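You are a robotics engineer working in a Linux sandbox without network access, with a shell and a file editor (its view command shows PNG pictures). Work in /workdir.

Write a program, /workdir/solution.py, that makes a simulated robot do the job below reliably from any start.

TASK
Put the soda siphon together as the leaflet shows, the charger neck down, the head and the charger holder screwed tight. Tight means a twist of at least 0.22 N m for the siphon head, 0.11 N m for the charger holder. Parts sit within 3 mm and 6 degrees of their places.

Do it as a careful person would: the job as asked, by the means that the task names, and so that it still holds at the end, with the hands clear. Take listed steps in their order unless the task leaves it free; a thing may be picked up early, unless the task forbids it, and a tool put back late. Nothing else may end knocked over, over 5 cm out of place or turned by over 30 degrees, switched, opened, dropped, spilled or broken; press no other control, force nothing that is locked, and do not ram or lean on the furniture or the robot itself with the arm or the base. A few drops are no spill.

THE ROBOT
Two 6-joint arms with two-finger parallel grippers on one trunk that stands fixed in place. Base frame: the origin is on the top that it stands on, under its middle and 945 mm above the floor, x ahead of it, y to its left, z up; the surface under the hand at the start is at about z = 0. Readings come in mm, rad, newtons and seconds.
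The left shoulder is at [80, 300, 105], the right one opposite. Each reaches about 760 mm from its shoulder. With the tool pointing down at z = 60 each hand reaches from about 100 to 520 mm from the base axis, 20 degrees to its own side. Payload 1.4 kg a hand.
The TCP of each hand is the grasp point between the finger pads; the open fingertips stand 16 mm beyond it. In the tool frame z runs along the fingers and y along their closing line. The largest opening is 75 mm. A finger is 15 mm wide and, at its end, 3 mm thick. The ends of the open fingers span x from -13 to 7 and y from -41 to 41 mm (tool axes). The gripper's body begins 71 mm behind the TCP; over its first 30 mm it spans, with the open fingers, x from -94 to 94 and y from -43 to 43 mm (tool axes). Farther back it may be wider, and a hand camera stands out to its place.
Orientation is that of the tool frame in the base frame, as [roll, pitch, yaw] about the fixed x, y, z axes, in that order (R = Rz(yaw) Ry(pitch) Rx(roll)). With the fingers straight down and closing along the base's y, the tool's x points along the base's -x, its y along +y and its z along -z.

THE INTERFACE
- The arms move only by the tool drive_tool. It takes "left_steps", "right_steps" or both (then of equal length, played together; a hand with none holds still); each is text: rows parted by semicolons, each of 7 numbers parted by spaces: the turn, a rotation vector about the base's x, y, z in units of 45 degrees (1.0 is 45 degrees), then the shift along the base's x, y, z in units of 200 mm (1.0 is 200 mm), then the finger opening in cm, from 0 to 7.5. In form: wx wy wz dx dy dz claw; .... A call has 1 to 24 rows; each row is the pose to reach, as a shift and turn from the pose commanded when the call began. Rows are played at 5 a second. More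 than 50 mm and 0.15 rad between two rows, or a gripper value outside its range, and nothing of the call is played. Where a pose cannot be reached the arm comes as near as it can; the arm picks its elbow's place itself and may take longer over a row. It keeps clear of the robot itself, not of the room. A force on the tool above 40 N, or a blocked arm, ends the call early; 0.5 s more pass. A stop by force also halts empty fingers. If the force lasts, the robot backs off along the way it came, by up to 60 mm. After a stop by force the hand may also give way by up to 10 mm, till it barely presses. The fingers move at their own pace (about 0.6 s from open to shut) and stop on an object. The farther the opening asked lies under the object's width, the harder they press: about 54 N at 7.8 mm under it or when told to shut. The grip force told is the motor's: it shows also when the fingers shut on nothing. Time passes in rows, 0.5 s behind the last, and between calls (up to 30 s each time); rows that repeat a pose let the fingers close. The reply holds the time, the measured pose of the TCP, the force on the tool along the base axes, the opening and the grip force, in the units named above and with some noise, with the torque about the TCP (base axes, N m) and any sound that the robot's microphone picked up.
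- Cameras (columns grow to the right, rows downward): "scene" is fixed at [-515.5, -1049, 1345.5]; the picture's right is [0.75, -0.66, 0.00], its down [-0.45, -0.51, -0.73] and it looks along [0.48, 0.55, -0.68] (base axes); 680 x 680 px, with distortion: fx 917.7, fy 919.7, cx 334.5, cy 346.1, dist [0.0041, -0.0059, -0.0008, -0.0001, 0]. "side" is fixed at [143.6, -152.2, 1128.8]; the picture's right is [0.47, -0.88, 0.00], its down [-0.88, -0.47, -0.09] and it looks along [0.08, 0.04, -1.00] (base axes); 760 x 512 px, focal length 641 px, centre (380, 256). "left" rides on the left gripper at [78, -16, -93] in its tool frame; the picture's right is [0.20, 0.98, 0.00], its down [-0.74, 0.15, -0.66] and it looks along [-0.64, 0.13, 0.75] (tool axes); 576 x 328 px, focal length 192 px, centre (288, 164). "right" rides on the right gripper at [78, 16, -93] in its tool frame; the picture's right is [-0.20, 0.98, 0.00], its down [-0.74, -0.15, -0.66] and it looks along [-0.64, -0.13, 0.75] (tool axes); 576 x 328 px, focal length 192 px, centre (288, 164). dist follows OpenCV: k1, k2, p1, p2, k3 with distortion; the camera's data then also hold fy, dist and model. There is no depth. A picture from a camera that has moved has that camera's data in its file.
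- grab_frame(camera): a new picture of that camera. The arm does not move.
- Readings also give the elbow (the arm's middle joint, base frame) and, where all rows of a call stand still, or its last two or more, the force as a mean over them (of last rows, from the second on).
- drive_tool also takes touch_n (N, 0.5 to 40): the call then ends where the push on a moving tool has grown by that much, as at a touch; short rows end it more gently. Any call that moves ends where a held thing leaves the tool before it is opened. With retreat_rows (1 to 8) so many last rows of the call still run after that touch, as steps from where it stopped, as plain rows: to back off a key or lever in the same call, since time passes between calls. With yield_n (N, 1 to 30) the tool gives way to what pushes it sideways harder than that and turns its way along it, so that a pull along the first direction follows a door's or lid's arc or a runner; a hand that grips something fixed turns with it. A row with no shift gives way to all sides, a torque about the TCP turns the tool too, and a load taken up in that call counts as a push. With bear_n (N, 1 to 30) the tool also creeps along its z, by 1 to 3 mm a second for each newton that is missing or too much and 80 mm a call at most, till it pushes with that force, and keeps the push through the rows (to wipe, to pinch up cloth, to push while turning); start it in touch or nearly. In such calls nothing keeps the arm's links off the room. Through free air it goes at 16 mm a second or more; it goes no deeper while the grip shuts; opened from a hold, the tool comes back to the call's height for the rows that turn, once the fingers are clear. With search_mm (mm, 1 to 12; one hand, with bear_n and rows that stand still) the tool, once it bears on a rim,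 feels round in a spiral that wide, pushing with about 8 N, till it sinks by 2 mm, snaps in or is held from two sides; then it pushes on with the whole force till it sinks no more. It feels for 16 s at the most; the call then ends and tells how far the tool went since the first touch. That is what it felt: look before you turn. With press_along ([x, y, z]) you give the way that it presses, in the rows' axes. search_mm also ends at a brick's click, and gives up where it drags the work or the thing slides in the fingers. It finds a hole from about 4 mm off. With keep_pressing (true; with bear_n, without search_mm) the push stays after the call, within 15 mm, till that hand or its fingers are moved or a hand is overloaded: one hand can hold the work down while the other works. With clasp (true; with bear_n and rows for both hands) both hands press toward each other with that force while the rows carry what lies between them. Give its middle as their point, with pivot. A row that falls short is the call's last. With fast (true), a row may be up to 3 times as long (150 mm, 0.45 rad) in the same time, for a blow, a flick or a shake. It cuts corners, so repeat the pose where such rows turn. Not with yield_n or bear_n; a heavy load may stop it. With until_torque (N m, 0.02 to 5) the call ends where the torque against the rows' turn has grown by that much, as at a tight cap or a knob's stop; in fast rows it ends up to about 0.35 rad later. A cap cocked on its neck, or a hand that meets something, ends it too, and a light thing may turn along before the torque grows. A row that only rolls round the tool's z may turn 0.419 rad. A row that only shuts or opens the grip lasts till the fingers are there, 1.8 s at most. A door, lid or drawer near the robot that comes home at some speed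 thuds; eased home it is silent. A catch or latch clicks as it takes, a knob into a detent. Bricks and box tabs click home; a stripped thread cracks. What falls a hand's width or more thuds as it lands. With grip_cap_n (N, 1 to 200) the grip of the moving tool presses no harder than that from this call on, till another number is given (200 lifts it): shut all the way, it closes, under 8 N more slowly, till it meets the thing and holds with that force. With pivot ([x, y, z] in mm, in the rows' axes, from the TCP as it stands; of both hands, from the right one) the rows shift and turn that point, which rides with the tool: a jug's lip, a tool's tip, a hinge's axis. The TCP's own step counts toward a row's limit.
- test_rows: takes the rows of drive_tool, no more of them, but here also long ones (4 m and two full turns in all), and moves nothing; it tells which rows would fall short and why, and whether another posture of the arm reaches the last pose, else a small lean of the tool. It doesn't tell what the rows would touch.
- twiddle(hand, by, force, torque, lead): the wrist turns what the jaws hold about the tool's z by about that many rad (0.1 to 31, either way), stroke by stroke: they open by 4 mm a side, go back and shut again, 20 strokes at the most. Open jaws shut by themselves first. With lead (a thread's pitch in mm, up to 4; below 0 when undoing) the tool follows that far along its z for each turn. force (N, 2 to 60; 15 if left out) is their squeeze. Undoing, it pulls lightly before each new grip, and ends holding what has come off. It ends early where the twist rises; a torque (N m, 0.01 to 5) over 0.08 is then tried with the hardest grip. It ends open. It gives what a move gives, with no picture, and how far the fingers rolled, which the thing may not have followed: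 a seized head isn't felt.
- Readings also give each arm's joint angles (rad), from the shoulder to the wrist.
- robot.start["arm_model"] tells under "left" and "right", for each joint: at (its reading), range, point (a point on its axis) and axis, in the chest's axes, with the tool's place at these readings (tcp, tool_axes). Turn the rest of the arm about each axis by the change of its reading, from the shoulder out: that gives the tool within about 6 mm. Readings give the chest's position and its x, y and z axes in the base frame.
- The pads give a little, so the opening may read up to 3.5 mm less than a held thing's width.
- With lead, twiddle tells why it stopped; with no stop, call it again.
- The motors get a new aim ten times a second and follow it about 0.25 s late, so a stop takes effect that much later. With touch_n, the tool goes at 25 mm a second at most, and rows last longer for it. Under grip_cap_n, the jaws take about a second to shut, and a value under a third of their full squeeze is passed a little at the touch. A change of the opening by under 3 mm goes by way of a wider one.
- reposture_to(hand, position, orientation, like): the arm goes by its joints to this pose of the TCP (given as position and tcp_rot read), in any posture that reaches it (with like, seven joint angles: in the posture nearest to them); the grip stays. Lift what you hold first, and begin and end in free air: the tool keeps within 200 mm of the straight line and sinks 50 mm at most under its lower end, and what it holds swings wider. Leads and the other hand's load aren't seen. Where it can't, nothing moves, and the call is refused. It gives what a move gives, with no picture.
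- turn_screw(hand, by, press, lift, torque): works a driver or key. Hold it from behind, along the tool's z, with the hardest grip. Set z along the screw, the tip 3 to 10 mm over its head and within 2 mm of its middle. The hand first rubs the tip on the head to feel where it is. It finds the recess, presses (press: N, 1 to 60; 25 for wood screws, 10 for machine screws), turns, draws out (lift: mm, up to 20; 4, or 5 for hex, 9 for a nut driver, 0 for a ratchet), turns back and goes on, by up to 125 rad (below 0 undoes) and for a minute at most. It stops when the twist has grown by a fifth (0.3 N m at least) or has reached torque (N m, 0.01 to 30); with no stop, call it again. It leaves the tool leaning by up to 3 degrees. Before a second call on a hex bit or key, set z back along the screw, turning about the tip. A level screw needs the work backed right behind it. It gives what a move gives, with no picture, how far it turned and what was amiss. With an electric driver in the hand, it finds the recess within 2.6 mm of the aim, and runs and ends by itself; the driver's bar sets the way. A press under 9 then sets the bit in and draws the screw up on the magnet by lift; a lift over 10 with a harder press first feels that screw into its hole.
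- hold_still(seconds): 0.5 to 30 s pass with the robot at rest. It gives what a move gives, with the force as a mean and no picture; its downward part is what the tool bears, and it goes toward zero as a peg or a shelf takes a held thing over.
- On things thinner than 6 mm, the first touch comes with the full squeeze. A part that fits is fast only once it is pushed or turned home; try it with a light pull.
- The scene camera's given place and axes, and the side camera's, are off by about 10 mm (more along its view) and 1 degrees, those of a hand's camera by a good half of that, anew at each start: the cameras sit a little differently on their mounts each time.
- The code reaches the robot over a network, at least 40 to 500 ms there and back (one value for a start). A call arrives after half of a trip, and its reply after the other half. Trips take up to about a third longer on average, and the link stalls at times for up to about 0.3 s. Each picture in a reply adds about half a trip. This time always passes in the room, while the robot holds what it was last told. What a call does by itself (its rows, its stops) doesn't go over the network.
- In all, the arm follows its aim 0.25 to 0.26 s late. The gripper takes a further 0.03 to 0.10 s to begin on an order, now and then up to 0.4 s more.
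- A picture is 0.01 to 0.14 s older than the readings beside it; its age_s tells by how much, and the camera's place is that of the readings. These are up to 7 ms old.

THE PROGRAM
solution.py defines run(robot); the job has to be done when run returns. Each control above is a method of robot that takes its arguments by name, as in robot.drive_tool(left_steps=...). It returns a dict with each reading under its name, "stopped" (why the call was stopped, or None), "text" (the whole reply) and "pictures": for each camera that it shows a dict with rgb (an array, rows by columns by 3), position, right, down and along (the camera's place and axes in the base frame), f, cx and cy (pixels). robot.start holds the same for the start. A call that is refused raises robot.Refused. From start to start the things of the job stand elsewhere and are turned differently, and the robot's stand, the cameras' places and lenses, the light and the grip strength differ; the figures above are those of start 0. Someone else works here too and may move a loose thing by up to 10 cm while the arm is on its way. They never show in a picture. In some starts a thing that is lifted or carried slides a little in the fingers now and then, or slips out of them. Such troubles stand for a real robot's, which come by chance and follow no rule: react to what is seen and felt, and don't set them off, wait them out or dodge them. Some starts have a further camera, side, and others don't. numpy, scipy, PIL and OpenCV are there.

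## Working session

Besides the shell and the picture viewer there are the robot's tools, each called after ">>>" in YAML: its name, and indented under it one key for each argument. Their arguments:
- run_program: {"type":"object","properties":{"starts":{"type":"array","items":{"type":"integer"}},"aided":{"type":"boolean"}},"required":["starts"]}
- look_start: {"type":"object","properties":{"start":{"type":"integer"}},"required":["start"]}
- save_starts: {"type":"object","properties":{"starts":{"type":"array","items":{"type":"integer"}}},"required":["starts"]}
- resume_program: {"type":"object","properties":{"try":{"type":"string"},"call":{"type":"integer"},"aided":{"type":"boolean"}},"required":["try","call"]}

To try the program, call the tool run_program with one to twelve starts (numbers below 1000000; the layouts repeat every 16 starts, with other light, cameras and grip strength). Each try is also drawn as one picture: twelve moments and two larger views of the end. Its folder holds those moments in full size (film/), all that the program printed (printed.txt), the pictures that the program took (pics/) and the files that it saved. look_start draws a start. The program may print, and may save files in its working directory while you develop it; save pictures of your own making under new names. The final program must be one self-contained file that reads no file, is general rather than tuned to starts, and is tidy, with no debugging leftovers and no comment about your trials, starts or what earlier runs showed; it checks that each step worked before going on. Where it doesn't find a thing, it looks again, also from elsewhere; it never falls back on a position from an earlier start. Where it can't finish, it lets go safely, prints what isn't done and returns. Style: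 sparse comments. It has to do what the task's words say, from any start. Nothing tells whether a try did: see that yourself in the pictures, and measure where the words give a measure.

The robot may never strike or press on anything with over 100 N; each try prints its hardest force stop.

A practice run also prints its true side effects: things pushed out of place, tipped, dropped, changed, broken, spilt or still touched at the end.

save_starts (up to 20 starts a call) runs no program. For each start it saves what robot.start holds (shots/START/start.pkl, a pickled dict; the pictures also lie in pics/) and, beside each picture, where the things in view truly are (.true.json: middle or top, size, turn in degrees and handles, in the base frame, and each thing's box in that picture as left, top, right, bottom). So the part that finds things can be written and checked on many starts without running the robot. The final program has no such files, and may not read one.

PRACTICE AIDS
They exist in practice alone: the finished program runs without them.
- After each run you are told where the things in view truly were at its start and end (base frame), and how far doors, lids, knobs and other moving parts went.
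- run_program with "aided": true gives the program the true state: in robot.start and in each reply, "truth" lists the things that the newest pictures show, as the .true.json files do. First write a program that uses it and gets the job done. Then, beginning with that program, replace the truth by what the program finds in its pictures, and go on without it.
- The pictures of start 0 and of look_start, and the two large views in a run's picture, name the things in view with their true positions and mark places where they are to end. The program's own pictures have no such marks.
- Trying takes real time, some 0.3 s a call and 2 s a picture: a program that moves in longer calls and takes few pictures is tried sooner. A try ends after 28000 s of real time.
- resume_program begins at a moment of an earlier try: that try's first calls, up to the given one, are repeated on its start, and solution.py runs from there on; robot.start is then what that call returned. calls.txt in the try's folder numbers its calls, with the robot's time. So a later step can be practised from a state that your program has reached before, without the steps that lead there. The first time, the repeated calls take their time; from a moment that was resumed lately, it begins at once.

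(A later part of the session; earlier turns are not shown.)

```bash
cd /workdir; cat src/f_handle.py
```

```text
# ---------------------------------------------------------------- picking up and putting down

SPINS = np.arange(48) * 7.5 * DEG
GOOD, POOR = 0.6, 0.2
MIDDLE = np.array([280.0, 0, 0])
PAD = beads(beads((-50, 0, -45), (-9, 0, 12), 20), beads((10, 0, -45), (10, 0, 16), 20), 20).reshape(-1, 3)

Stance = namedtuple('Stance', 'merit R')
Move = namedtuple('Move', 'merit arm grip')


@dataclass(eq=False)
class Grip:
    """A part's pose in tool axes, its width there, the grip's force, and how much less good it is than others.

    A `low` grip is for a lying part. Only a `final` one leaves room to put the part on the bottle."""
    p: np.ndarray
    axis: np.ndarray
    width: float
    force: float
    cost: float = 0
    low: bool = False
    final: bool = True

    @classmethod
    def on(cls, shape, force, z, tilt, short=0, **rest):
        """At height z, the fingers `tilt` degrees off the part's axis and `short` of it."""
        axis = -np.array([np.sin(tilt * DEG), 0, np.cos(tilt * DEG)])
        width = 2 * shape.radius_at(min(z, shape.height - 3))
        return cls(short * unit(across(UP, axis)) - z * axis, axis, width, force, **rest)

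    @property
    def opening(self):
        return min(self.width + (16 if self.low else 28), FULL_OPEN)

    @property
    def z(self):
        return -self.p @ self.axis


def grips(shape, force, *places):
    return [Grip.on(shape, force, *place, cost=0.04 * i) for i, place in enumerate(places)]


def low_grips(shape, force, final, *others):
    """Grips at these heights of a lying part, but for those in which the pads would meet a wider piece of it."""
    (foot, axis), found = shape.lying(0.0), []
    for z in (final, *others):
        for tilt in (90, -90, 76, -76, 104, -104, 62, -62, 118, -118):
            slope = turn([0, np.sign(tilt) * np.arcsin(axis[2]), 0])
            down = slope @ unit(across(UP, Grip.on(shape, force, z, tilt).axis))
            short = max((FINGER @ down).max() + 1.5 - foot[2] - z * axis[2], 2)
            grip = Grip.on(shape, force, z, tilt, short, cost=0.1 + abs(abs(tilt) - 90) / 300, low=True,
                           final=z >= final and abs(tilt) <= 90)
            X = PAD + [0, grip.width / 2 + 1, 0] - grip.p
            if (norm(across(X, grip.axis)) > shape.radius_at(X @ grip.axis)).all():
                found.append(grip)
    return found


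GRIPS = {
    'bottle': grips(BOTTLE, 200, (183, 50, 5), (184, 35, 3), (180, 65, 5), (116, 90, 4), (124, 90, 4), (122, -90, 4)),
    'measuring sleeve': grips(SLEEVE, 15, (56, 35, 1), (56, 50, 2), (60, 42, 2), (55, 65, 4), (54, 78, 4), (54, 90, 4)),
    'riser tube': grips(RISER, 20, (165, 55, 1), (165, 65, 4), (165, 78, 6), (164, 90, 6)),
    'siphon head': grips(HEAD, 40, (67, 42, 4), (65.5, 55, 4.5), (68, 25, 2), (62, 75, 4), (59, 90, 2)),
    'charger': grips(CHARGER, 15, (53, 35), (52, 50), (50, 70, 7), (50, 90, 7)),
    'charger holder': grips(HOLDER, 30, (50, 55), (51, 40), (54, 25), (48, 70, 3), (45, 90, 3))}
LOW_GRIPS = {
    'bottle': low_grips(BOTTLE, 200, 120),
    'measuring sleeve': low_grips(SLEEVE, 15, 55, 28, 10),
    'riser tube': low_grips(RISER, 20, 165, 135, 100, 65),
    'siphon head': low_grips(HEAD, 40, 59, 63),
    'charger': low_grips(CHARGER, 15, 50, 26),
    'charger holder': low_grips(HOLDER, 30, 45, 28, 12)}


def onto(held, p, axis, R):
    """The tool pose nearest to the axes R that has what it holds at (p, axis)."""
    R = turn(swing(R @ held.axis, axis)) @ R
    return p - R @ held.p, R


def way_out(R):
    return unit(UP / 2 - R[..., 2])


def tip_height(p, R, opening):
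    return p[..., 2] + (R[..., 2, :] @ np.vstack(finger_corners(opening)).T).min(-1)


def top_merit(stances):
    return max(stance.merit for stance in stances.values())


def best_move(takes, puts):
    """The arm and grip that suit both ends of a move best."""
    moves = [Move(min(take.merit, puts[key].merit) + 0.05 * (take.merit + puts[key].merit) - key[1].cost, *key)
             for key, take in takes.items() if key in puts and min(take.merit, puts[key].merit) > 0]
    return max(moves, key=lambda move: move.merit, default=Move(-1, None, None))


class Handler(Finder):
    def __init__(self, robot):
        super().__init__(robot)
        self.setbacks = Counter()

    def stance(self, arm, grip, p, axis, lifts, touching):
        """The best tool axes for having a part at (p, axis), coming from behind and rising by `lifts`."""
        sideways = np.cross(UP, axis) if abs(axis[2]) < 0.9 else [0, 1, 0]
        R = turn(SPINS[:, None] * axis) @ basis(axis, sideways) @ basis(grip.axis, [0, 1, 0]).T
        tcp = p - R @ grip.p
        q, room = arm.solve(np.array([tcp + d * way_out(R) for d in (0, 30, 65)] + [tcp + h * UP for h in lifts]), R)
        room = room.min(0)
        ok = np.flatnonzero((room > 0.02) & (tip_height(tcp, R, grip.opening) > 0.5))
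        if not len(ok):
            return Stance(-1, None)
        gap, room = self.gaps(arm, q[:, ok], grip.opening, touching=touching).min((0, 2)), room[ok]
        merit = np.minimum(np.minimum((gap + 2) / 17, room / 0.15), 1)
        strain = 0.04 * np.abs(q[0, ok, 5]) + max(norm(p[:2] - ARM_BASE[:2] * [1, arm.side]) - 450, 0) / 900
        merit *= 1 + 0.005 * np.minimum(gap, 40) + 0.4 * np.minimum(room, 0.4) - strain
        return Stance(merit.max(), R[ok[merit.argmax()]])

    def stances(self, keys, p, axis, lifts, touching):
        return {(arm, grip): self.stance(arm, grip, p, axis, lifts, touching) for arm, grip in keys}

    def ways_to_hold(self, part):
        capped = part is self.bottle and part.shape.height > 205
        choice = GRIPS[part.name] + (LOW_GRIPS[part.name] if part.axis[2] < 0.5 else [])
        return [(arm, grip) for arm in self.arms for grip in choice if not (capped and grip.z > 150)]

    def on_bottle(self, part):
        if part is self.bottle or part.p is None or self.bottle.p is None:
            return False
        return norm(across(part.at(0) - self.bottle.p, UP)) < 25 and part.at(part.shape.height)[2] > 150

    def loose(self, part):
        return part is not self.bottle and part.p is not None and part.shown == WHOLE and not self.on_bottle(part)

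    def neighbours(self, part):
        return [other for other in self.parts
                if other is not part and self.loose(other) and norm(other.bounds()[0] - part.bounds()[0]) < 140]

    def lift(self, part):
        """How far a part has to rise to be free."""
        if self.on_bottle(part):
            return max(self.bottle.hull.height + 20 - part.at(0)[2], 1)
        return 40 + 0.7 * max(part.shown[0], 0)

    def takes(self, part, gone=()):
        touching = [part, *gone, self.bottle] if self.on_bottle(part) else [part, *gone]
        takes = self.stances(self.ways_to_hold(part), *part.pose(), [self.lift(part)], touching)
        return {key: Stance(merit * 0.6 ** self.setbacks[key], R) for key, (merit, R) in takes.items()}

    def approach(self, arm, part, grip, R):
        """Bring the open fingers round a part, looking on the way."""
        p, R = onto(grip, *part.pose(), R)
        q, room = arm.solve(p + np.outer([65, 55, 45], way_out(R)), R)
        self.travel(arm, q[np.minimum(room, 0.1).argmax()], grip.opening)
        self.unsettle(part, 4, 3 * DEG)
        for stage, back in enumerate((22, 0, 0, 0, 0, 0)):
            if not self.look(arm, part) and not self.look(arm, part):
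                part.lost = True
                raise Trouble(f'the {part.name} is not where it was')
            p, R = onto(grip, *part.pose(), R)
            if stage > 1 and norm((p - arm.pose()[0]) * [1, 1, 0.8]) < stage:
                return
            arm.grip, arm.way_out = grip, R.T @ way_out(R) * 50
            self.settle(arm, p + back * way_out(R), R, within=1.5 if back else 0.7)
            self.unsettle(part, 0.7, 0.5 * DEG)
        raise Trouble(f'the {arm.name} hand does not get round the {part.name}')

    def touch_down(self, arm):
        """Sink until the fingertips meet the counter, and learn their height from that."""
        (p, R), free = arm.pose(), np.clip(arm.force[2], 0, 3)
        for depth in (2, 4, 6, 8, 10):
            self.glide(arm, p - depth * UP, R, keep=1)
            if arm.force[2] > free + 2.5:
                miss = -tip_height(*arm.pose(), arm.width)
                self.belief.update(self.belief.twist(arm, p)[2:3], np.array([miss]), 2 * np.eye(1), 4)
                break
        self.ease(arm)

    def shut(self, arm, part):
        for _ in range(2):
            self.jaws(arm, 0, grip_cap_n=arm.grip.force)
            if abs(arm.width - arm.grip.width + 1.5) < 3:
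                return
        part.lost = True
        raise Trouble(f'the {arm.name} hand has not got the {part.name}')

    def pick(self, arm, part, grip, R):
        try:
            self.approach(arm, part, grip, R)
            if tip_height(*arm.pose(), arm.width) < 6 and part is not self.head:
                self.touch_down(arm)
            self.shut(arm, part)
        except Trouble:
            self.setbacks[arm, grip] += 1
            raise
        lift = self.lift(part)
        self.attach(arm, part)
        self.look(arm, part)
        p, R = arm.pose()
        self.glide(arm, p + lift * UP, R, step=10)
        if arm.pose()[0][2] < p[2] + lift - 6:
            self.glide(arm, p + lift * UP, R, step=10, keep=0.2)
        part.shown = WHOLE
        self.unsettle(part, 1, 2 * DEG)
        self.look(arm, part)

    def held(self, arm):
        return replace(arm.grip, p=arm.part.p, axis=arm.part.axis)

    def let_go(self, arm):
        part = self.detach(arm)
        self.withdraw(arm)
        return part

    def put_down(self, arm, p, axis):
        part = arm.part
        merit, R = self.stance(arm, self.held(arm), p + 8 * UP, axis, [27], [part])
        if merit <= 0:
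            raise Trouble(f'the {part.name} cannot be put down there')
        self.travel(arm, arm.reaching(*onto(part, p + 35 * UP, axis, R)))
        for height in (12, -3 * axis[2]):
            self.unsettle(part, 1.5, 2 * DEG)
            self.look(arm, part)
            self.settle(arm, *onto(part, p + height * UP, axis, arm.pose()[1]), within=1)
        self.let_go(arm)
        part.p, part.axis = np.r_[part.p[:2], p[2]], axis
        self.rest(part, 4)
        part.lost = not self.look(arm, part)
        if part.lost:
            raise Trouble(f'the {part.name} did not stay where it was put')

    def free_rests(self, part, spots):
        """Poses on the counter, clear of all else, that a part may be put down in, with what speaks against each."""
        rests = [(0 * UP, UP, 0)] if part not in (self.riser, self.charger) else []
        if part is not self.bottle:
            rests += [(*part.shape.lying(a), 0.3 if part is self.head else 0.05) for a in np.arange(8) * np.pi / 4]
        for spot in spots:
            for foot, axis, cost in rests:
                with suppose(part, p=spot + foot, axis=axis):
                    balls = part.balls()
                if min((solid.gap(balls[:, :3], hull=True) - balls[:, 3]).min() for solid in self.solids(part)) > 20:
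                    yield spot + foot, axis, cost

    def detour(self, part, takes, puts):
        """A move to a place on the counter from which the part is better to take: merit, move and pose."""
        spots = grid(np.arange(170, 400, 45.0), span(180, 45), [0])
        spots = spots[np.argsort(norm(spots - MIDDLE) + 0.3 * norm(spots - part.at(0)))]
        first_keys, second_keys = ([key for key in ends if ends[key].merit > 0] for ends in (takes, puts))
        best = -1, None, None
        for tried, (p, axis, cost) in enumerate(self.free_rests(part, spots) if second_keys else ()):
            first = best_move(takes, self.stances(first_keys, p, axis, [35], [part]))
            if first.merit - cost > best[0]:
                second = best_move(self.stances(second_keys, p, axis, [40], [part]), puts)
                merit = min(first.merit, max(second.merit, 0.3)) - cost
                best = max(best, (merit, first, (p, axis)), key=lambda b: b[0])
            if best[0] > 1 - 0.005 * tried:
                break
        return best

    def shoves(self, part):
        """Ways to push a part into the open with the shut fingertips: merit, arm, tool axes, start and end."""
        balls, middle = part.balls(), part.at(part.shape.height / 2)
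        X, radii = balls[:, :3] - middle, balls[:, 3]
        azimuth, tilt = grid(span(np.pi, 20 * DEG), np.array([0, 20, 40, 55]) * DEG).T
        R, height = slanted(level(azimuth), tilt), 0.75 * part.shape.height if part.axis[2] < -0.9 else 4
        p = across(middle - 16 * R[..., 2], UP) + np.outer(height - tip_height(0 * UP, R, 0), UP)
        for ahead in compass(16):
            back = (radii - X @ ahead)[np.abs(X @ np.cross(UP, ahead)) < radii + 8].max()
            slid = middle + X + np.linspace(0, back + 45, 5)[:, None, None] * ahead
            clear = np.array([(solid.gap(slid, hull=True) - radii).min(-1) for solid in self.solids(part)])
            if (clear < np.minimum(clear[:, :1], 8) - 3).any():
                continue
            gain = min(clear[:, -1].min(), 90) / 60 - max(norm(slid[-1].mean(0) - MIDDLE) - 130, 0) / 60
            start, end = p - (back + 12) * ahead, p + 45 * ahead
            stops = np.array([start + 70 * UP, start + 30 * UP, start, (start + end) / 2, end, end + 70 * UP])
            for arm in self.arms:
                q, room = arm.solve(stops, R)
                ok = np.flatnonzero(room.min(0) > 0.04)
                gap = np.r_[self.gaps(arm, q[:3, ok], 0), self.gaps(arm, q[3:, ok], 0, touching=[part])].min((0, 2))
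                merit = np.minimum(gap, 14) / 10 + 2 * np.minimum(room.min(0)[ok], 0.2) - 0.3 * tilt[ok] + gain
                yield from ((m, arm, R[i], start[i], end[i]) for m, i in zip(merit[gap > 2], ok[gap > 2]))

    def shove(self, part):
        """Push a part that is hard to get hold of out into the open; one that stands upside down falls over."""
        best = max(self.shoves(part), key=lambda shove: shove[0] + self.random.uniform(0, 0.2), default=None)
        if best is None:
            return False
        _, arm, R, start, end = best
        self.travel(arm, arm.reaching(start + 70 * UP, R), 0)
        part.lost = True
        try:
            self.settle(arm, start + 25 * UP, R, within=1.5)
            self.settle(arm, start, R, within=1.5)
            self.glide(arm, end, R, step=5)
            part.p = part.p + across(end - start, UP) / 2
        finally:
            self.nudge(arm, 70 * UP, step=18)
        self.park(arm)
        self.locate(part)
        return True

    def make_room(self, part):
        """Push a part that is hard to get hold of, or its neighbours, away. These may have been knocked elsewhere."""
        for other in self.neighbours(part):
            with suppress(Trouble):
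                self.locate(other)
        for _ in range(3):
            merit = top_merit(self.takes(part))
            if merit > POOR or not any(map(self.shove, [part] + self.neighbours(part) * bool(merit <= 0))):
                break

    def fetch(self, part, puts):
        """Pick a part up so that it can go to the stances `puts`; if need be, put it down elsewhere first."""
        if self.loose(part) and top_merit(self.takes(part)) <= POOR:
            self.make_room(part)
        for detours in range(3):
            takes = self.takes(part)
            move = best_move(takes, puts)
            if move.merit >= GOOD or detours == 2:
                break
            merit, first, pose = self.detour(part, takes, puts)
            if first is None or move.merit > max(merit - 0.4, 0):
                break
            self.pick(first.arm, part, first.grip, takes[first.arm, first.grip].R)
            self.put_down(first.arm, *pose)
            self.park(first.arm)
        if move.arm is None:
            part.lost = self.loose(part)
            raise Trouble(f'neither hand can take the {part.name} to its place')
        self.pick(move.arm, part, move.grip, takes[move.arm, move.grip].R)
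        return move.arm

    def set_aside(self, arm):
        part, held = arm.part, self.held(arm)
        if self.on_bottle(part):
            self.nudge(arm, self.lift(part) * UP, step=10)
        spots = grid(np.arange(130, 430, 40.0), span(400, 40), [0])
        spots = spots[np.argsort(norm(spots - part.at(0)) + self.random.uniform(0, 150, len(spots)))]
        for tried, (p, axis, _) in enumerate(self.free_rests(part, spots)):
            if self.stance(arm, held, p + 8 * UP, axis, [27], [part]).merit > max(1.1 - 0.005 * tried, 0.1):
                return self.put_down(arm, p, axis)
        raise Trouble(f'there is no place to put the {part.name} down')

    def empty_hands(self):
        """Put down on the counter what a hand still holds, and park both."""
        for arm in self.arms:
            if arm.part:
                with suppress(Trouble):
                    self.park(self.other(arm))
                self.set_aside(arm)
        self.park(*self.arms)
```

```bash
cd /workdir; cat src/g_job.py
```

```text
# ---------------------------------------------------------------- the siphon

@dataclass
class Thread:
    """Pitch, the twist aimed at, and where and how far off upright (degrees) the fingers turn the cap."""
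    pitch: float
    twist: float
    z: float
    tilts: tuple
    force: float


@dataclass
class Fit:
    """Heights of a part's lower end over the bottle's foot: at the mouth, on the way in, put in, and when home."""
    mouth: float
    stages: tuple
    rest: float
    home: float
    thread: Thread = None


FITS = {
    'measuring sleeve': Fit(180, (170, 143), 130.3, 130.3),
    'riser tube': Fit(189.3, (179, 140, 90, 42), 29, 29),
    'siphon head': Fit(199, (186, 179, 172), 178, 172, Thread(2.0, 0.44, 63, (45, 55, 65), 40)),
    'charger': Fit(235.5, (225,), 217.5, 217.5),
    'charger holder': Fit(282, (270, 242, 234, 227), 230.8, 226.3, Thread(1.5, 0.36, 48, (50, 60, 70), 30))}
STEADYING = grips(BOTTLE, 40, (114, 90, 4), (122, 90, 4), (124, 95, 4))
LONGEST_STROKE, WIND_UP, FIRM_TWIST = 125 * DEG, 0.03 / DEG, 0.22

Arc = namedtuple('Arc', 'merit tilt start end')
Station = namedtuple('Station', 'merit arm grip R')


def stacked(heights):
    """Outline and hull of the bottle with these parts on it. The charger leans loosely, so it is in the hull only."""
    shape = hull = BOTTLE
    for part, z in heights.items():
        shape, hull = shape if part.shape is CHARGER else shape.topped(part.shape, z), hull.topped(part.hull, z)
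    return dict(shape=shape, hull=hull)


class Job(Handler):
    def __init__(self, robot):
        super().__init__(robot)
        self.fitted, self.to_do = {}, list(self.parts[1:])

    def stack(self, part, z):
        if z is None:
            self.fitted.pop(part, None)
        else:
            self.fitted[part], part.p, part.lost = z, None, False
        vars(self.bottle).update(stacked(self.fitted))

    # Where to work

    def seatings(self, part, keys=None, gone=()):
        fit = FITS[part.name]
        depth = fit.mouth - fit.stages[-1]
        keys = keys or [(arm, grip) for arm, grip in self.ways_to_hold(part) if grip.final]
        touching = [self.bottle, part, *gone] + [self.charger] * (part is self.holder)
        return self.stances(keys, self.bottle.at(fit.stages[-1]), self.bottle.axis, [depth / 2, depth + 25], touching)

    def arc(self, arm, part, gone=()):
        """The best slant and the azimuths between which a hand can turn a cap."""
        fit, best = FITS[part.name], Arc(-1, 0, 0, 0)
        p, opening = self.bottle.at(fit.home + fit.thread.z + 3), Grip.on(part.shape, 0, fit.thread.z, 0).opening
        azimuths = span(np.pi, 4 * DEG) + bearing(p - ARM_BASE * [1, arm.side, 1])
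        for tilt in np.array(fit.thread.tilts) * DEG:
            R = slanted(level(azimuths), tilt)
            q, room = arm.solve(np.array([p + 0 * way_out(R), p + 55 * way_out(R)]), R)
            ok = (room[0] > 0.08) & (room[1] > 0.02)
            ok[ok] = self.gaps(arm, q[:, ok], opening, touching=[self.bottle, part, *gone]).min((0, 2)) > 15
            for a, b in np.flatnonzero(np.diff(np.r_[0, ok, 0])).reshape(-1, 2):
                middle, swept = (azimuths[a] + azimuths[b - 1]) / 2, min(azimuths[b - 1] - azimuths[a], LONGEST_STROKE)
                merit = (swept - 30 * DEG) / (75 * DEG) - 0.2 * abs(tilt - 55 * DEG)
                best = max(best, Arc(merit, tilt, middle + swept / 2, middle - swept / 2))
        return best

    def station(self, part, gone=()):
        """The best way for one hand to steady the bottle while the other turns a cap."""
        best = Station(-1, None, None, None)
        for arm in self.arms:
            for grip in STEADYING:
                merit, R = self.stance(arm, grip, self.bottle.p, UP, [], [self.bottle, part, *gone])
                if merit - grip.cost > max(best.merit, 0):
                    with arm.supposed_at(arm.reaching(*onto(grip, self.bottle.p, UP, R))):
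                        merit = min(merit - grip.cost, self.arc(self.other(arm), part, gone).merit)
                    best = max(best, Station(merit, arm, grip, R), key=lambda station: station.merit)
        return best

    def transfer_merit(self, part, gone):
        """How well the bottle's place suits bringing a part onto it."""
        puts = self.seatings(part, gone=gone)
        if part.lost or top_merit(puts) <= 0:
            return top_merit(puts)
        takes = self.takes(part, gone)
        merit = max(best_move(takes, puts).merit, GOOD + 0.05 if part.shown == WHOLE else 0.3)
        with suppose(self.bottle, p=None):
            in_the_way = top_merit(takes) < GOOD and top_merit(self.takes(part, gone)) > max(top_merit(takes), 0) + 0.1
        return min(merit, top_merit(puts), top_merit(takes) if in_the_way else merit)

    def workability(self, foot, enough):
        """How well the steps still to do would go with the bottle there."""
        merit, heights = 2, dict(self.fitted)
        for i, part in enumerate(self.to_do):
            gone = self.to_do[:i]
            with suppose(self.bottle, p=foot, axis=UP, **stacked(heights)):
                if FITS[part.name].thread:
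                    merit = min(merit, self.station(part, gone).merit)
                if part not in self.fitted and merit > enough:
                    merit = min(merit, self.transfer_merit(part, gone))
            if merit <= enough:
                break
            heights[part] = FITS[part.name].home
        return merit

    def place_bottle(self):
        """Stand the bottle where both hands can work on it, unless they can where it is; tells whether it was moved."""
        bottle = self.bottle
        best = (self.workability(bottle.p, 0) if bottle.axis[2] > 0.9 else -1) + 0.15, None, None
        if best[0] > (0.35 if self.fitted else GOOD + 0.15):
            return False
        takes = self.takes(bottle)
        keys = [key for key in takes if takes[key].merit > 0]
        spots = grid(np.arange(210, 420, 25.0), span(175, 25), [0])
        spots = spots[np.argsort(norm(spots - [335, 0, 0]) + 0.35 * norm(spots - bottle.p))]
        for tried, (foot, _, _) in enumerate(self.free_rests(bottle, spots)):
            puts = self.stances(keys, foot, UP, [35], [bottle])
            merit = max(best_move(takes, puts).merit, GOOD - 0.1)
            if merit > best[0]:
                best = max(best, (min(merit, self.workability(foot, best[0])), foot), key=lambda b: b[0])
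            if best[0] > 1 - 0.008 * tried:
                break
        if best[1] is not None:
            arm = self.fetch(bottle, self.stances(self.ways_to_hold(bottle), best[1], UP, [35], [bottle]))
            self.put_down(arm, best[1], UP)
            self.park(arm)
        return best[1] is not None

    # Putting a part in

    def over(self, arm, height):
        """The tool pose that has the held part on the bottle's axis; the holder first seeks the charger's top."""
        p = self.bottle.at(height)
        if arm.part is self.holder:
            p = p + across(self.charger.at(CHARGER.height) - p, UP) * np.clip((height - 250) / 40, 0, 0.6)
        return onto(arm.part, p, self.bottle.axis, arm.pose()[1])

    def height(self, part):
        return (part.at(0) - self.bottle.p) @ self.bottle.axis

    def expect(self, part, z):
        part.p, part.axis, part.shown = self.bottle.at(z), self.bottle.axis, WHOLE
        if part is self.charger:
            self.belief.reset(part, 3, 6 * DEG, 10)
        else:
            self.belief.reset(part, np.array([2, 2, 5]), 2 * DEG, part.shape.height)

    def watch(self, arm):
        """Both hands look at the held part and at what it goes onto; returns what neither sees."""
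        part, bottle = arm.part, self.bottle
        self.unsettle(part, 0.3, 0.3 * DEG)
        self.unsettle(bottle, 0.3, 0)
        things = [bottle, part] + [self.charger] * bool(part is self.holder and self.height(part) > 275)
        seen = self.look(arm, part, bottle) + self.look(self.other(arm), *things)
        return [thing for thing in things if thing not in seen]

    def post(self, arm, earlier):
        """Send the free hand to look across the direction in which the held part's place is least sure."""
        part, fit, helper = arm.part, FITS[arm.part.name], self.other(arm)
        unsure = np.r_[np.linalg.eigh(self.belief.spread(part, self.bottle, part.at(0))[:2, :2])[1][:, 1], 0]
        p, R = self.over(arm, fit.stages[-1])
        swept = np.vstack([arm.q, arm.reaching(np.array([p, (p + arm.pose()[0]) / 2, p + 50 * way_out(R)]), R)])
        X, (foot, axis) = self.bottle.at(fit.mouth + 5), part.pose()
        with arm.supposed_at(swept), suppose(part, arm=None, p=foot, axis=axis):
            q = self.viewpoint(helper, X, [190, 220, 260], [5, 15, 30],
                               lambda ray: ray[:, 2] - 4 * (ray @ unsure) ** 2 + unlike(ray, earlier), self.bottle)
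        self.travel(helper, q, FULL_OPEN)
        earlier.append(helper.gaze(X))

    def centre(self, arm):
        """Line the held part up just over the mouth; tells how far off it may still be."""
        part, height = arm.part, FITS[arm.part.name].mouth + 5
        for _ in range(4):
            self.settle(arm, *self.over(arm, height), about=part.at(0))
            self.watch(arm)
            p, R = self.over(arm, height)
            foot, axis = part.pose()
            if norm(across(p + R @ part.p - foot, UP)) < 0.7 and norm(axis - self.bottle.axis) < 1.5 * DEG:
                break
        return np.sqrt(np.linalg.eigvalsh(self.belief.spread(part, self.bottle, part.at(0))[:2, :2])[1])

    def lower(self, arm):
        """Lower the held part stage by stage; tells whether it went in."""
        part, fit = arm.part, FITS[arm.part.name]
        for height in fit.stages:
            for _ in range(2):
                self.glide(arm, *self.over(arm, height), step=8, about=part.at(0))
                self.watch(arm)
                if self.height(part) < max(height + 4, fit.rest + 3):
                    break
            else:
                return False
        return True

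    def insert(self, arm):
        part, fit, rays = arm.part, FITS[arm.part.name], []
        held = self.held(arm)
        merit, R = self.seatings(part, [(arm, held)])[arm, held]
        if merit <= 0:
            self.setbacks[arm, arm.grip] += 1
            raise Trouble(f'the {part.name} has turned in the hand')
        self.travel(arm, arm.reaching(*onto(part, self.bottle.at(fit.mouth + 25), self.bottle.axis, R)))
        if part is self.holder:
            self.expect(self.charger, self.fitted[self.charger])
        self.unsettle(part, 2, 3 * DEG)
        self.look(arm, part, self.bottle)
        blind = 0
        for attempt in range(6):
            self.post(arm, rays)
            if unseen := self.watch(arm):
                blind += 1
                if blind == 3:
                    self.bottle.lost = self.bottle in unseen
                    raise Trouble(f'the {unseen[0].name} is not seen where it should be')
            elif (self.centre(arm) < 1.2 or attempt) and self.lower(arm):
                self.let_go(arm)
                return
            if self.height(part) < fit.mouth + 2:
                self.nudge(arm, (fit.mouth + 6 - self.height(part)) * UP, step=10)
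        raise Trouble(f'the {part.name} does not go in')

    def seated(self, part, z, posted=None, votes=1):
        """Whether views agree that a part sits on the bottle at height z. If it sits amiss, its pose is kept."""
        self.stack(part, None)
        X, rays, sightings = self.bottle.at((z + part.shape.height + 130) / 2), [], []
        while abs(votes) < 2 and len(rays) < 6:
            self.expect(part, z)
            arm = posted or self.arms[len(rays) % 2]
            if posted:
                self.look(self.other(arm), self.bottle, part)
            else:
                self.park(self.other(arm))
                q = self.viewpoint(arm, X, [200, 230, 260], [15, 25, 35],
                                   lambda ray: 2 * ray[:, 2] + unlike(ray, rays), part, self.bottle)
                self.travel(arm, q, FULL_OPEN)
            posted = None
            rays.append(arm.gaze(X))
            seen = self.look(arm, self.bottle, part)
            off, lean = self.height(part) - z, norm(part.axis - self.bottle.axis)
            aside = norm(across(part.at(max(FITS[part.name].stages[0] - z, 0)) - self.bottle.p, self.bottle.axis))
            good = len(seen) == 2 and abs(off) < 3 and aside < 5.5 and lean < (20 if part is self.charger else 5) * DEG
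            votes += 1 if good else -1
            if part in seen and off > -3:
                sightings.append(part.pose())
        if votes > 0:
            self.stack(part, z)
        else:
            part.lost = len(sightings) < max(2, len(rays) - 1)
            part.p, part.axis = np.mean(sightings or [part.pose()], 0)
        return votes > 0

    def check_top(self):
        """Make sure that the last part put in loosely is still there; if not, it has to be put in again."""
        for part, z in list(self.fitted.items())[-1:]:
            if not FITS[part.name].thread and not self.seated(part, z):
                self.to_do.insert(0, part)
                raise Trouble(f'the {part.name} has come off')

    def fit(self, part, again):
        rest = FITS[part.name].rest
        if again and (part.p is None or self.on_bottle(part)) and self.seated(part, rest, votes=0):
            return
        self.park(*self.arms)
        if part.lost:
            self.locate(part)
        if (self.place_bottle() or again) and not self.on_bottle(part):
            self.check_top()
            self.park(*self.arms)
        arm = self.fetch(part, self.seatings(part))
        self.insert(arm)
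        if not self.seated(part, rest, self.other(arm)):
            raise Trouble(f'the {part.name} does not sit right')

    # Screwing a cap on

    def ring(self, arm, part, arc, azimuths, press=0):
        p = self.bottle.at(self.fitted[part] + FITS[part.name].thread.z)
        return arm.reaching(p - np.multiply.outer(press, UP), slanted(level(np.array(azimuths)), arc.tilt))

    def stroke(self, arm, part, arc, angle, force):
        """Shut the jaws on the cap at the arc's start and turn it."""
        t = np.linspace(0, 1, int(angle / (7 * DEG)) + 2)
        q = self.ring(arm, part, arc, arc.start - angle * t, t * angle / (60 * DEG))
        self.play(arm, np.vstack([q[:1], q[:1], q]), openings=[arm.grip.opening] + [0] * (len(q) + 1), grip_cap_n=force)
        if arm.width < arm.grip.width - 5:
            raise Trouble(f'the fingers have slipped off the {part.name}')

    def swing_back(self, arm, part, arc, angle):
        """Open the jaws, go back by the angle turned, and look again."""
        fit = FITS[part.name]
        self.stack(part, max(self.fitted[part] - angle / (2 * np.pi) * fit.thread.pitch, fit.home))
        q = self.ring(arm, part, arc, np.linspace(arc.start - angle, arc.start, int(angle / (16 * DEG)) + 2))
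        path = np.vstack([arm.aim, q[1:], q[-1:]])
        self.play(arm, path, openings=[arm.grip.opening] * len(path), fast=True)
        self.belief.loosen(self.bottle, np.array([0.7, 0.7, 0]), 0.2 * DEG, 115)
        self.look(arm, self.bottle)

    def snug(self, arm, part, arc):
        """Turn on in small steps, with the hardest grip, until both arms feel the twist."""
        aim, steady, swept, strain = FITS[part.name].thread.twist, self.other(arm), 0, 0
        while swept < 7 * np.pi:
            self.stroke(arm, part, arc, 0, 200)
            angle, step = 0, 8 * DEG
            while angle + step <= arc.start - arc.end:
                azimuths = arc.start - angle - step * np.array([0.5, 1, 1, 1])
                self.play(arm, self.ring(arm, part, arc, azimuths, 1), keep=1)
                angle, twist = angle + step, (arm.torque[2] - steady.torque[2]) / 2
                strain += step * max(twist - FIRM_TWIST, 0)
                if twist > aim or strain > 2.5 * DEG:
                    return
                step = np.clip((aim - twist) / WIND_UP, 3 * DEG, (10 if swept + angle < np.pi / 2 else 16) * DEG)
            swept += angle
            self.swing_back(arm, part, arc, angle)
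        raise Trouble(f'the {part.name} does not get tight')

    def tighten(self, part):
        fit = FITS[part.name]
        self.charger.p = None if self.charger in self.fitted else self.charger.p
        self.park(*self.arms)
        self.place_bottle()
        merit, steady, grip, R = self.station(part)
        if merit <= 0:
            raise Trouble(f'the hands find no room to screw the {part.name} on')
        self.approach(steady, self.bottle, grip, R)
        self.shut(steady, self.bottle)
        self.belief.loosen(self.bottle, np.array([1.5, 1.5, 0]), 0.3 * DEG, 115)
        self.look(steady, self.bottle)
        arm = self.other(steady)
        arc = self.arc(arm, part)
        if arc.merit <= 0:
            raise Trouble(f'the {arm.name} hand has no room to turn the {part.name}')
        grip = Grip.on(self.bottle.shape, fit.thread.force, self.fitted[part] + fit.thread.z, arc.tilt / DEG)
        self.approach(arm, self.bottle, grip, slanted(level(arc.start), arc.tilt))
        while (free := (self.fitted[part] - fit.home) / fit.thread.pitch * 2 * np.pi - 20 * DEG) > 5 * DEG:
            angle = free / np.ceil(free / (arc.start - arc.end))
            self.stroke(arm, part, arc, angle, grip.force)
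            self.swing_back(arm, part, arc, angle)
        self.snug(arm, part, arc)
        self.withdraw(arm)
        self.withdraw(steady)
        self.belief.loosen(self.bottle, np.array([3, 3, 0]), 0.3 * DEG)
        if not self.seated(part, fit.home):
            if not part.lost and self.height(part) < fit.rest + 3:
                self.stack(part, np.clip(self.height(part) - 1, fit.home, fit.rest))
            raise Trouble(f'the {part.name} is not screwed home')

    # The whole job

    def mount(self, part, again):
        if self.leaflet.p is None:
            self.survey()
        self.empty_hands()
        if self.bottle.lost:
            self.locate(self.bottle)
        if part not in self.fitted:
            self.fit(part, again)
        if FITS[part.name].thread:
            self.tighten(part)

    def clear_away(self):
        for _ in range(3):
            with suppress(Trouble):
                return self.empty_hands()
        for arm in self.arms:
            with suppress(Trouble):
                if arm.part:
                    self.let_go(arm)
                self.park(arm)

    def assemble(self):
        troubles = {part: Counter() for part in self.to_do}
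        while self.to_do:
            part, met = self.to_do[0], troubles[self.to_do[0]]
            if met.total() >= 16 or max(met.values(), default=0) >= 6:
                print(f'Not done: {", ".join(part.name for part in self.to_do)}.')
                break
            try:
                self.mount(part, bool(met))
                print(f'The {self.to_do.pop(0).name} is in place.')
            except Trouble as trouble:
                met[str(trouble)] += 1
                print(f'Working on the {part.name}: {trouble}.')
        self.clear_away()


def run(robot):
    Job(robot).assemble()
```

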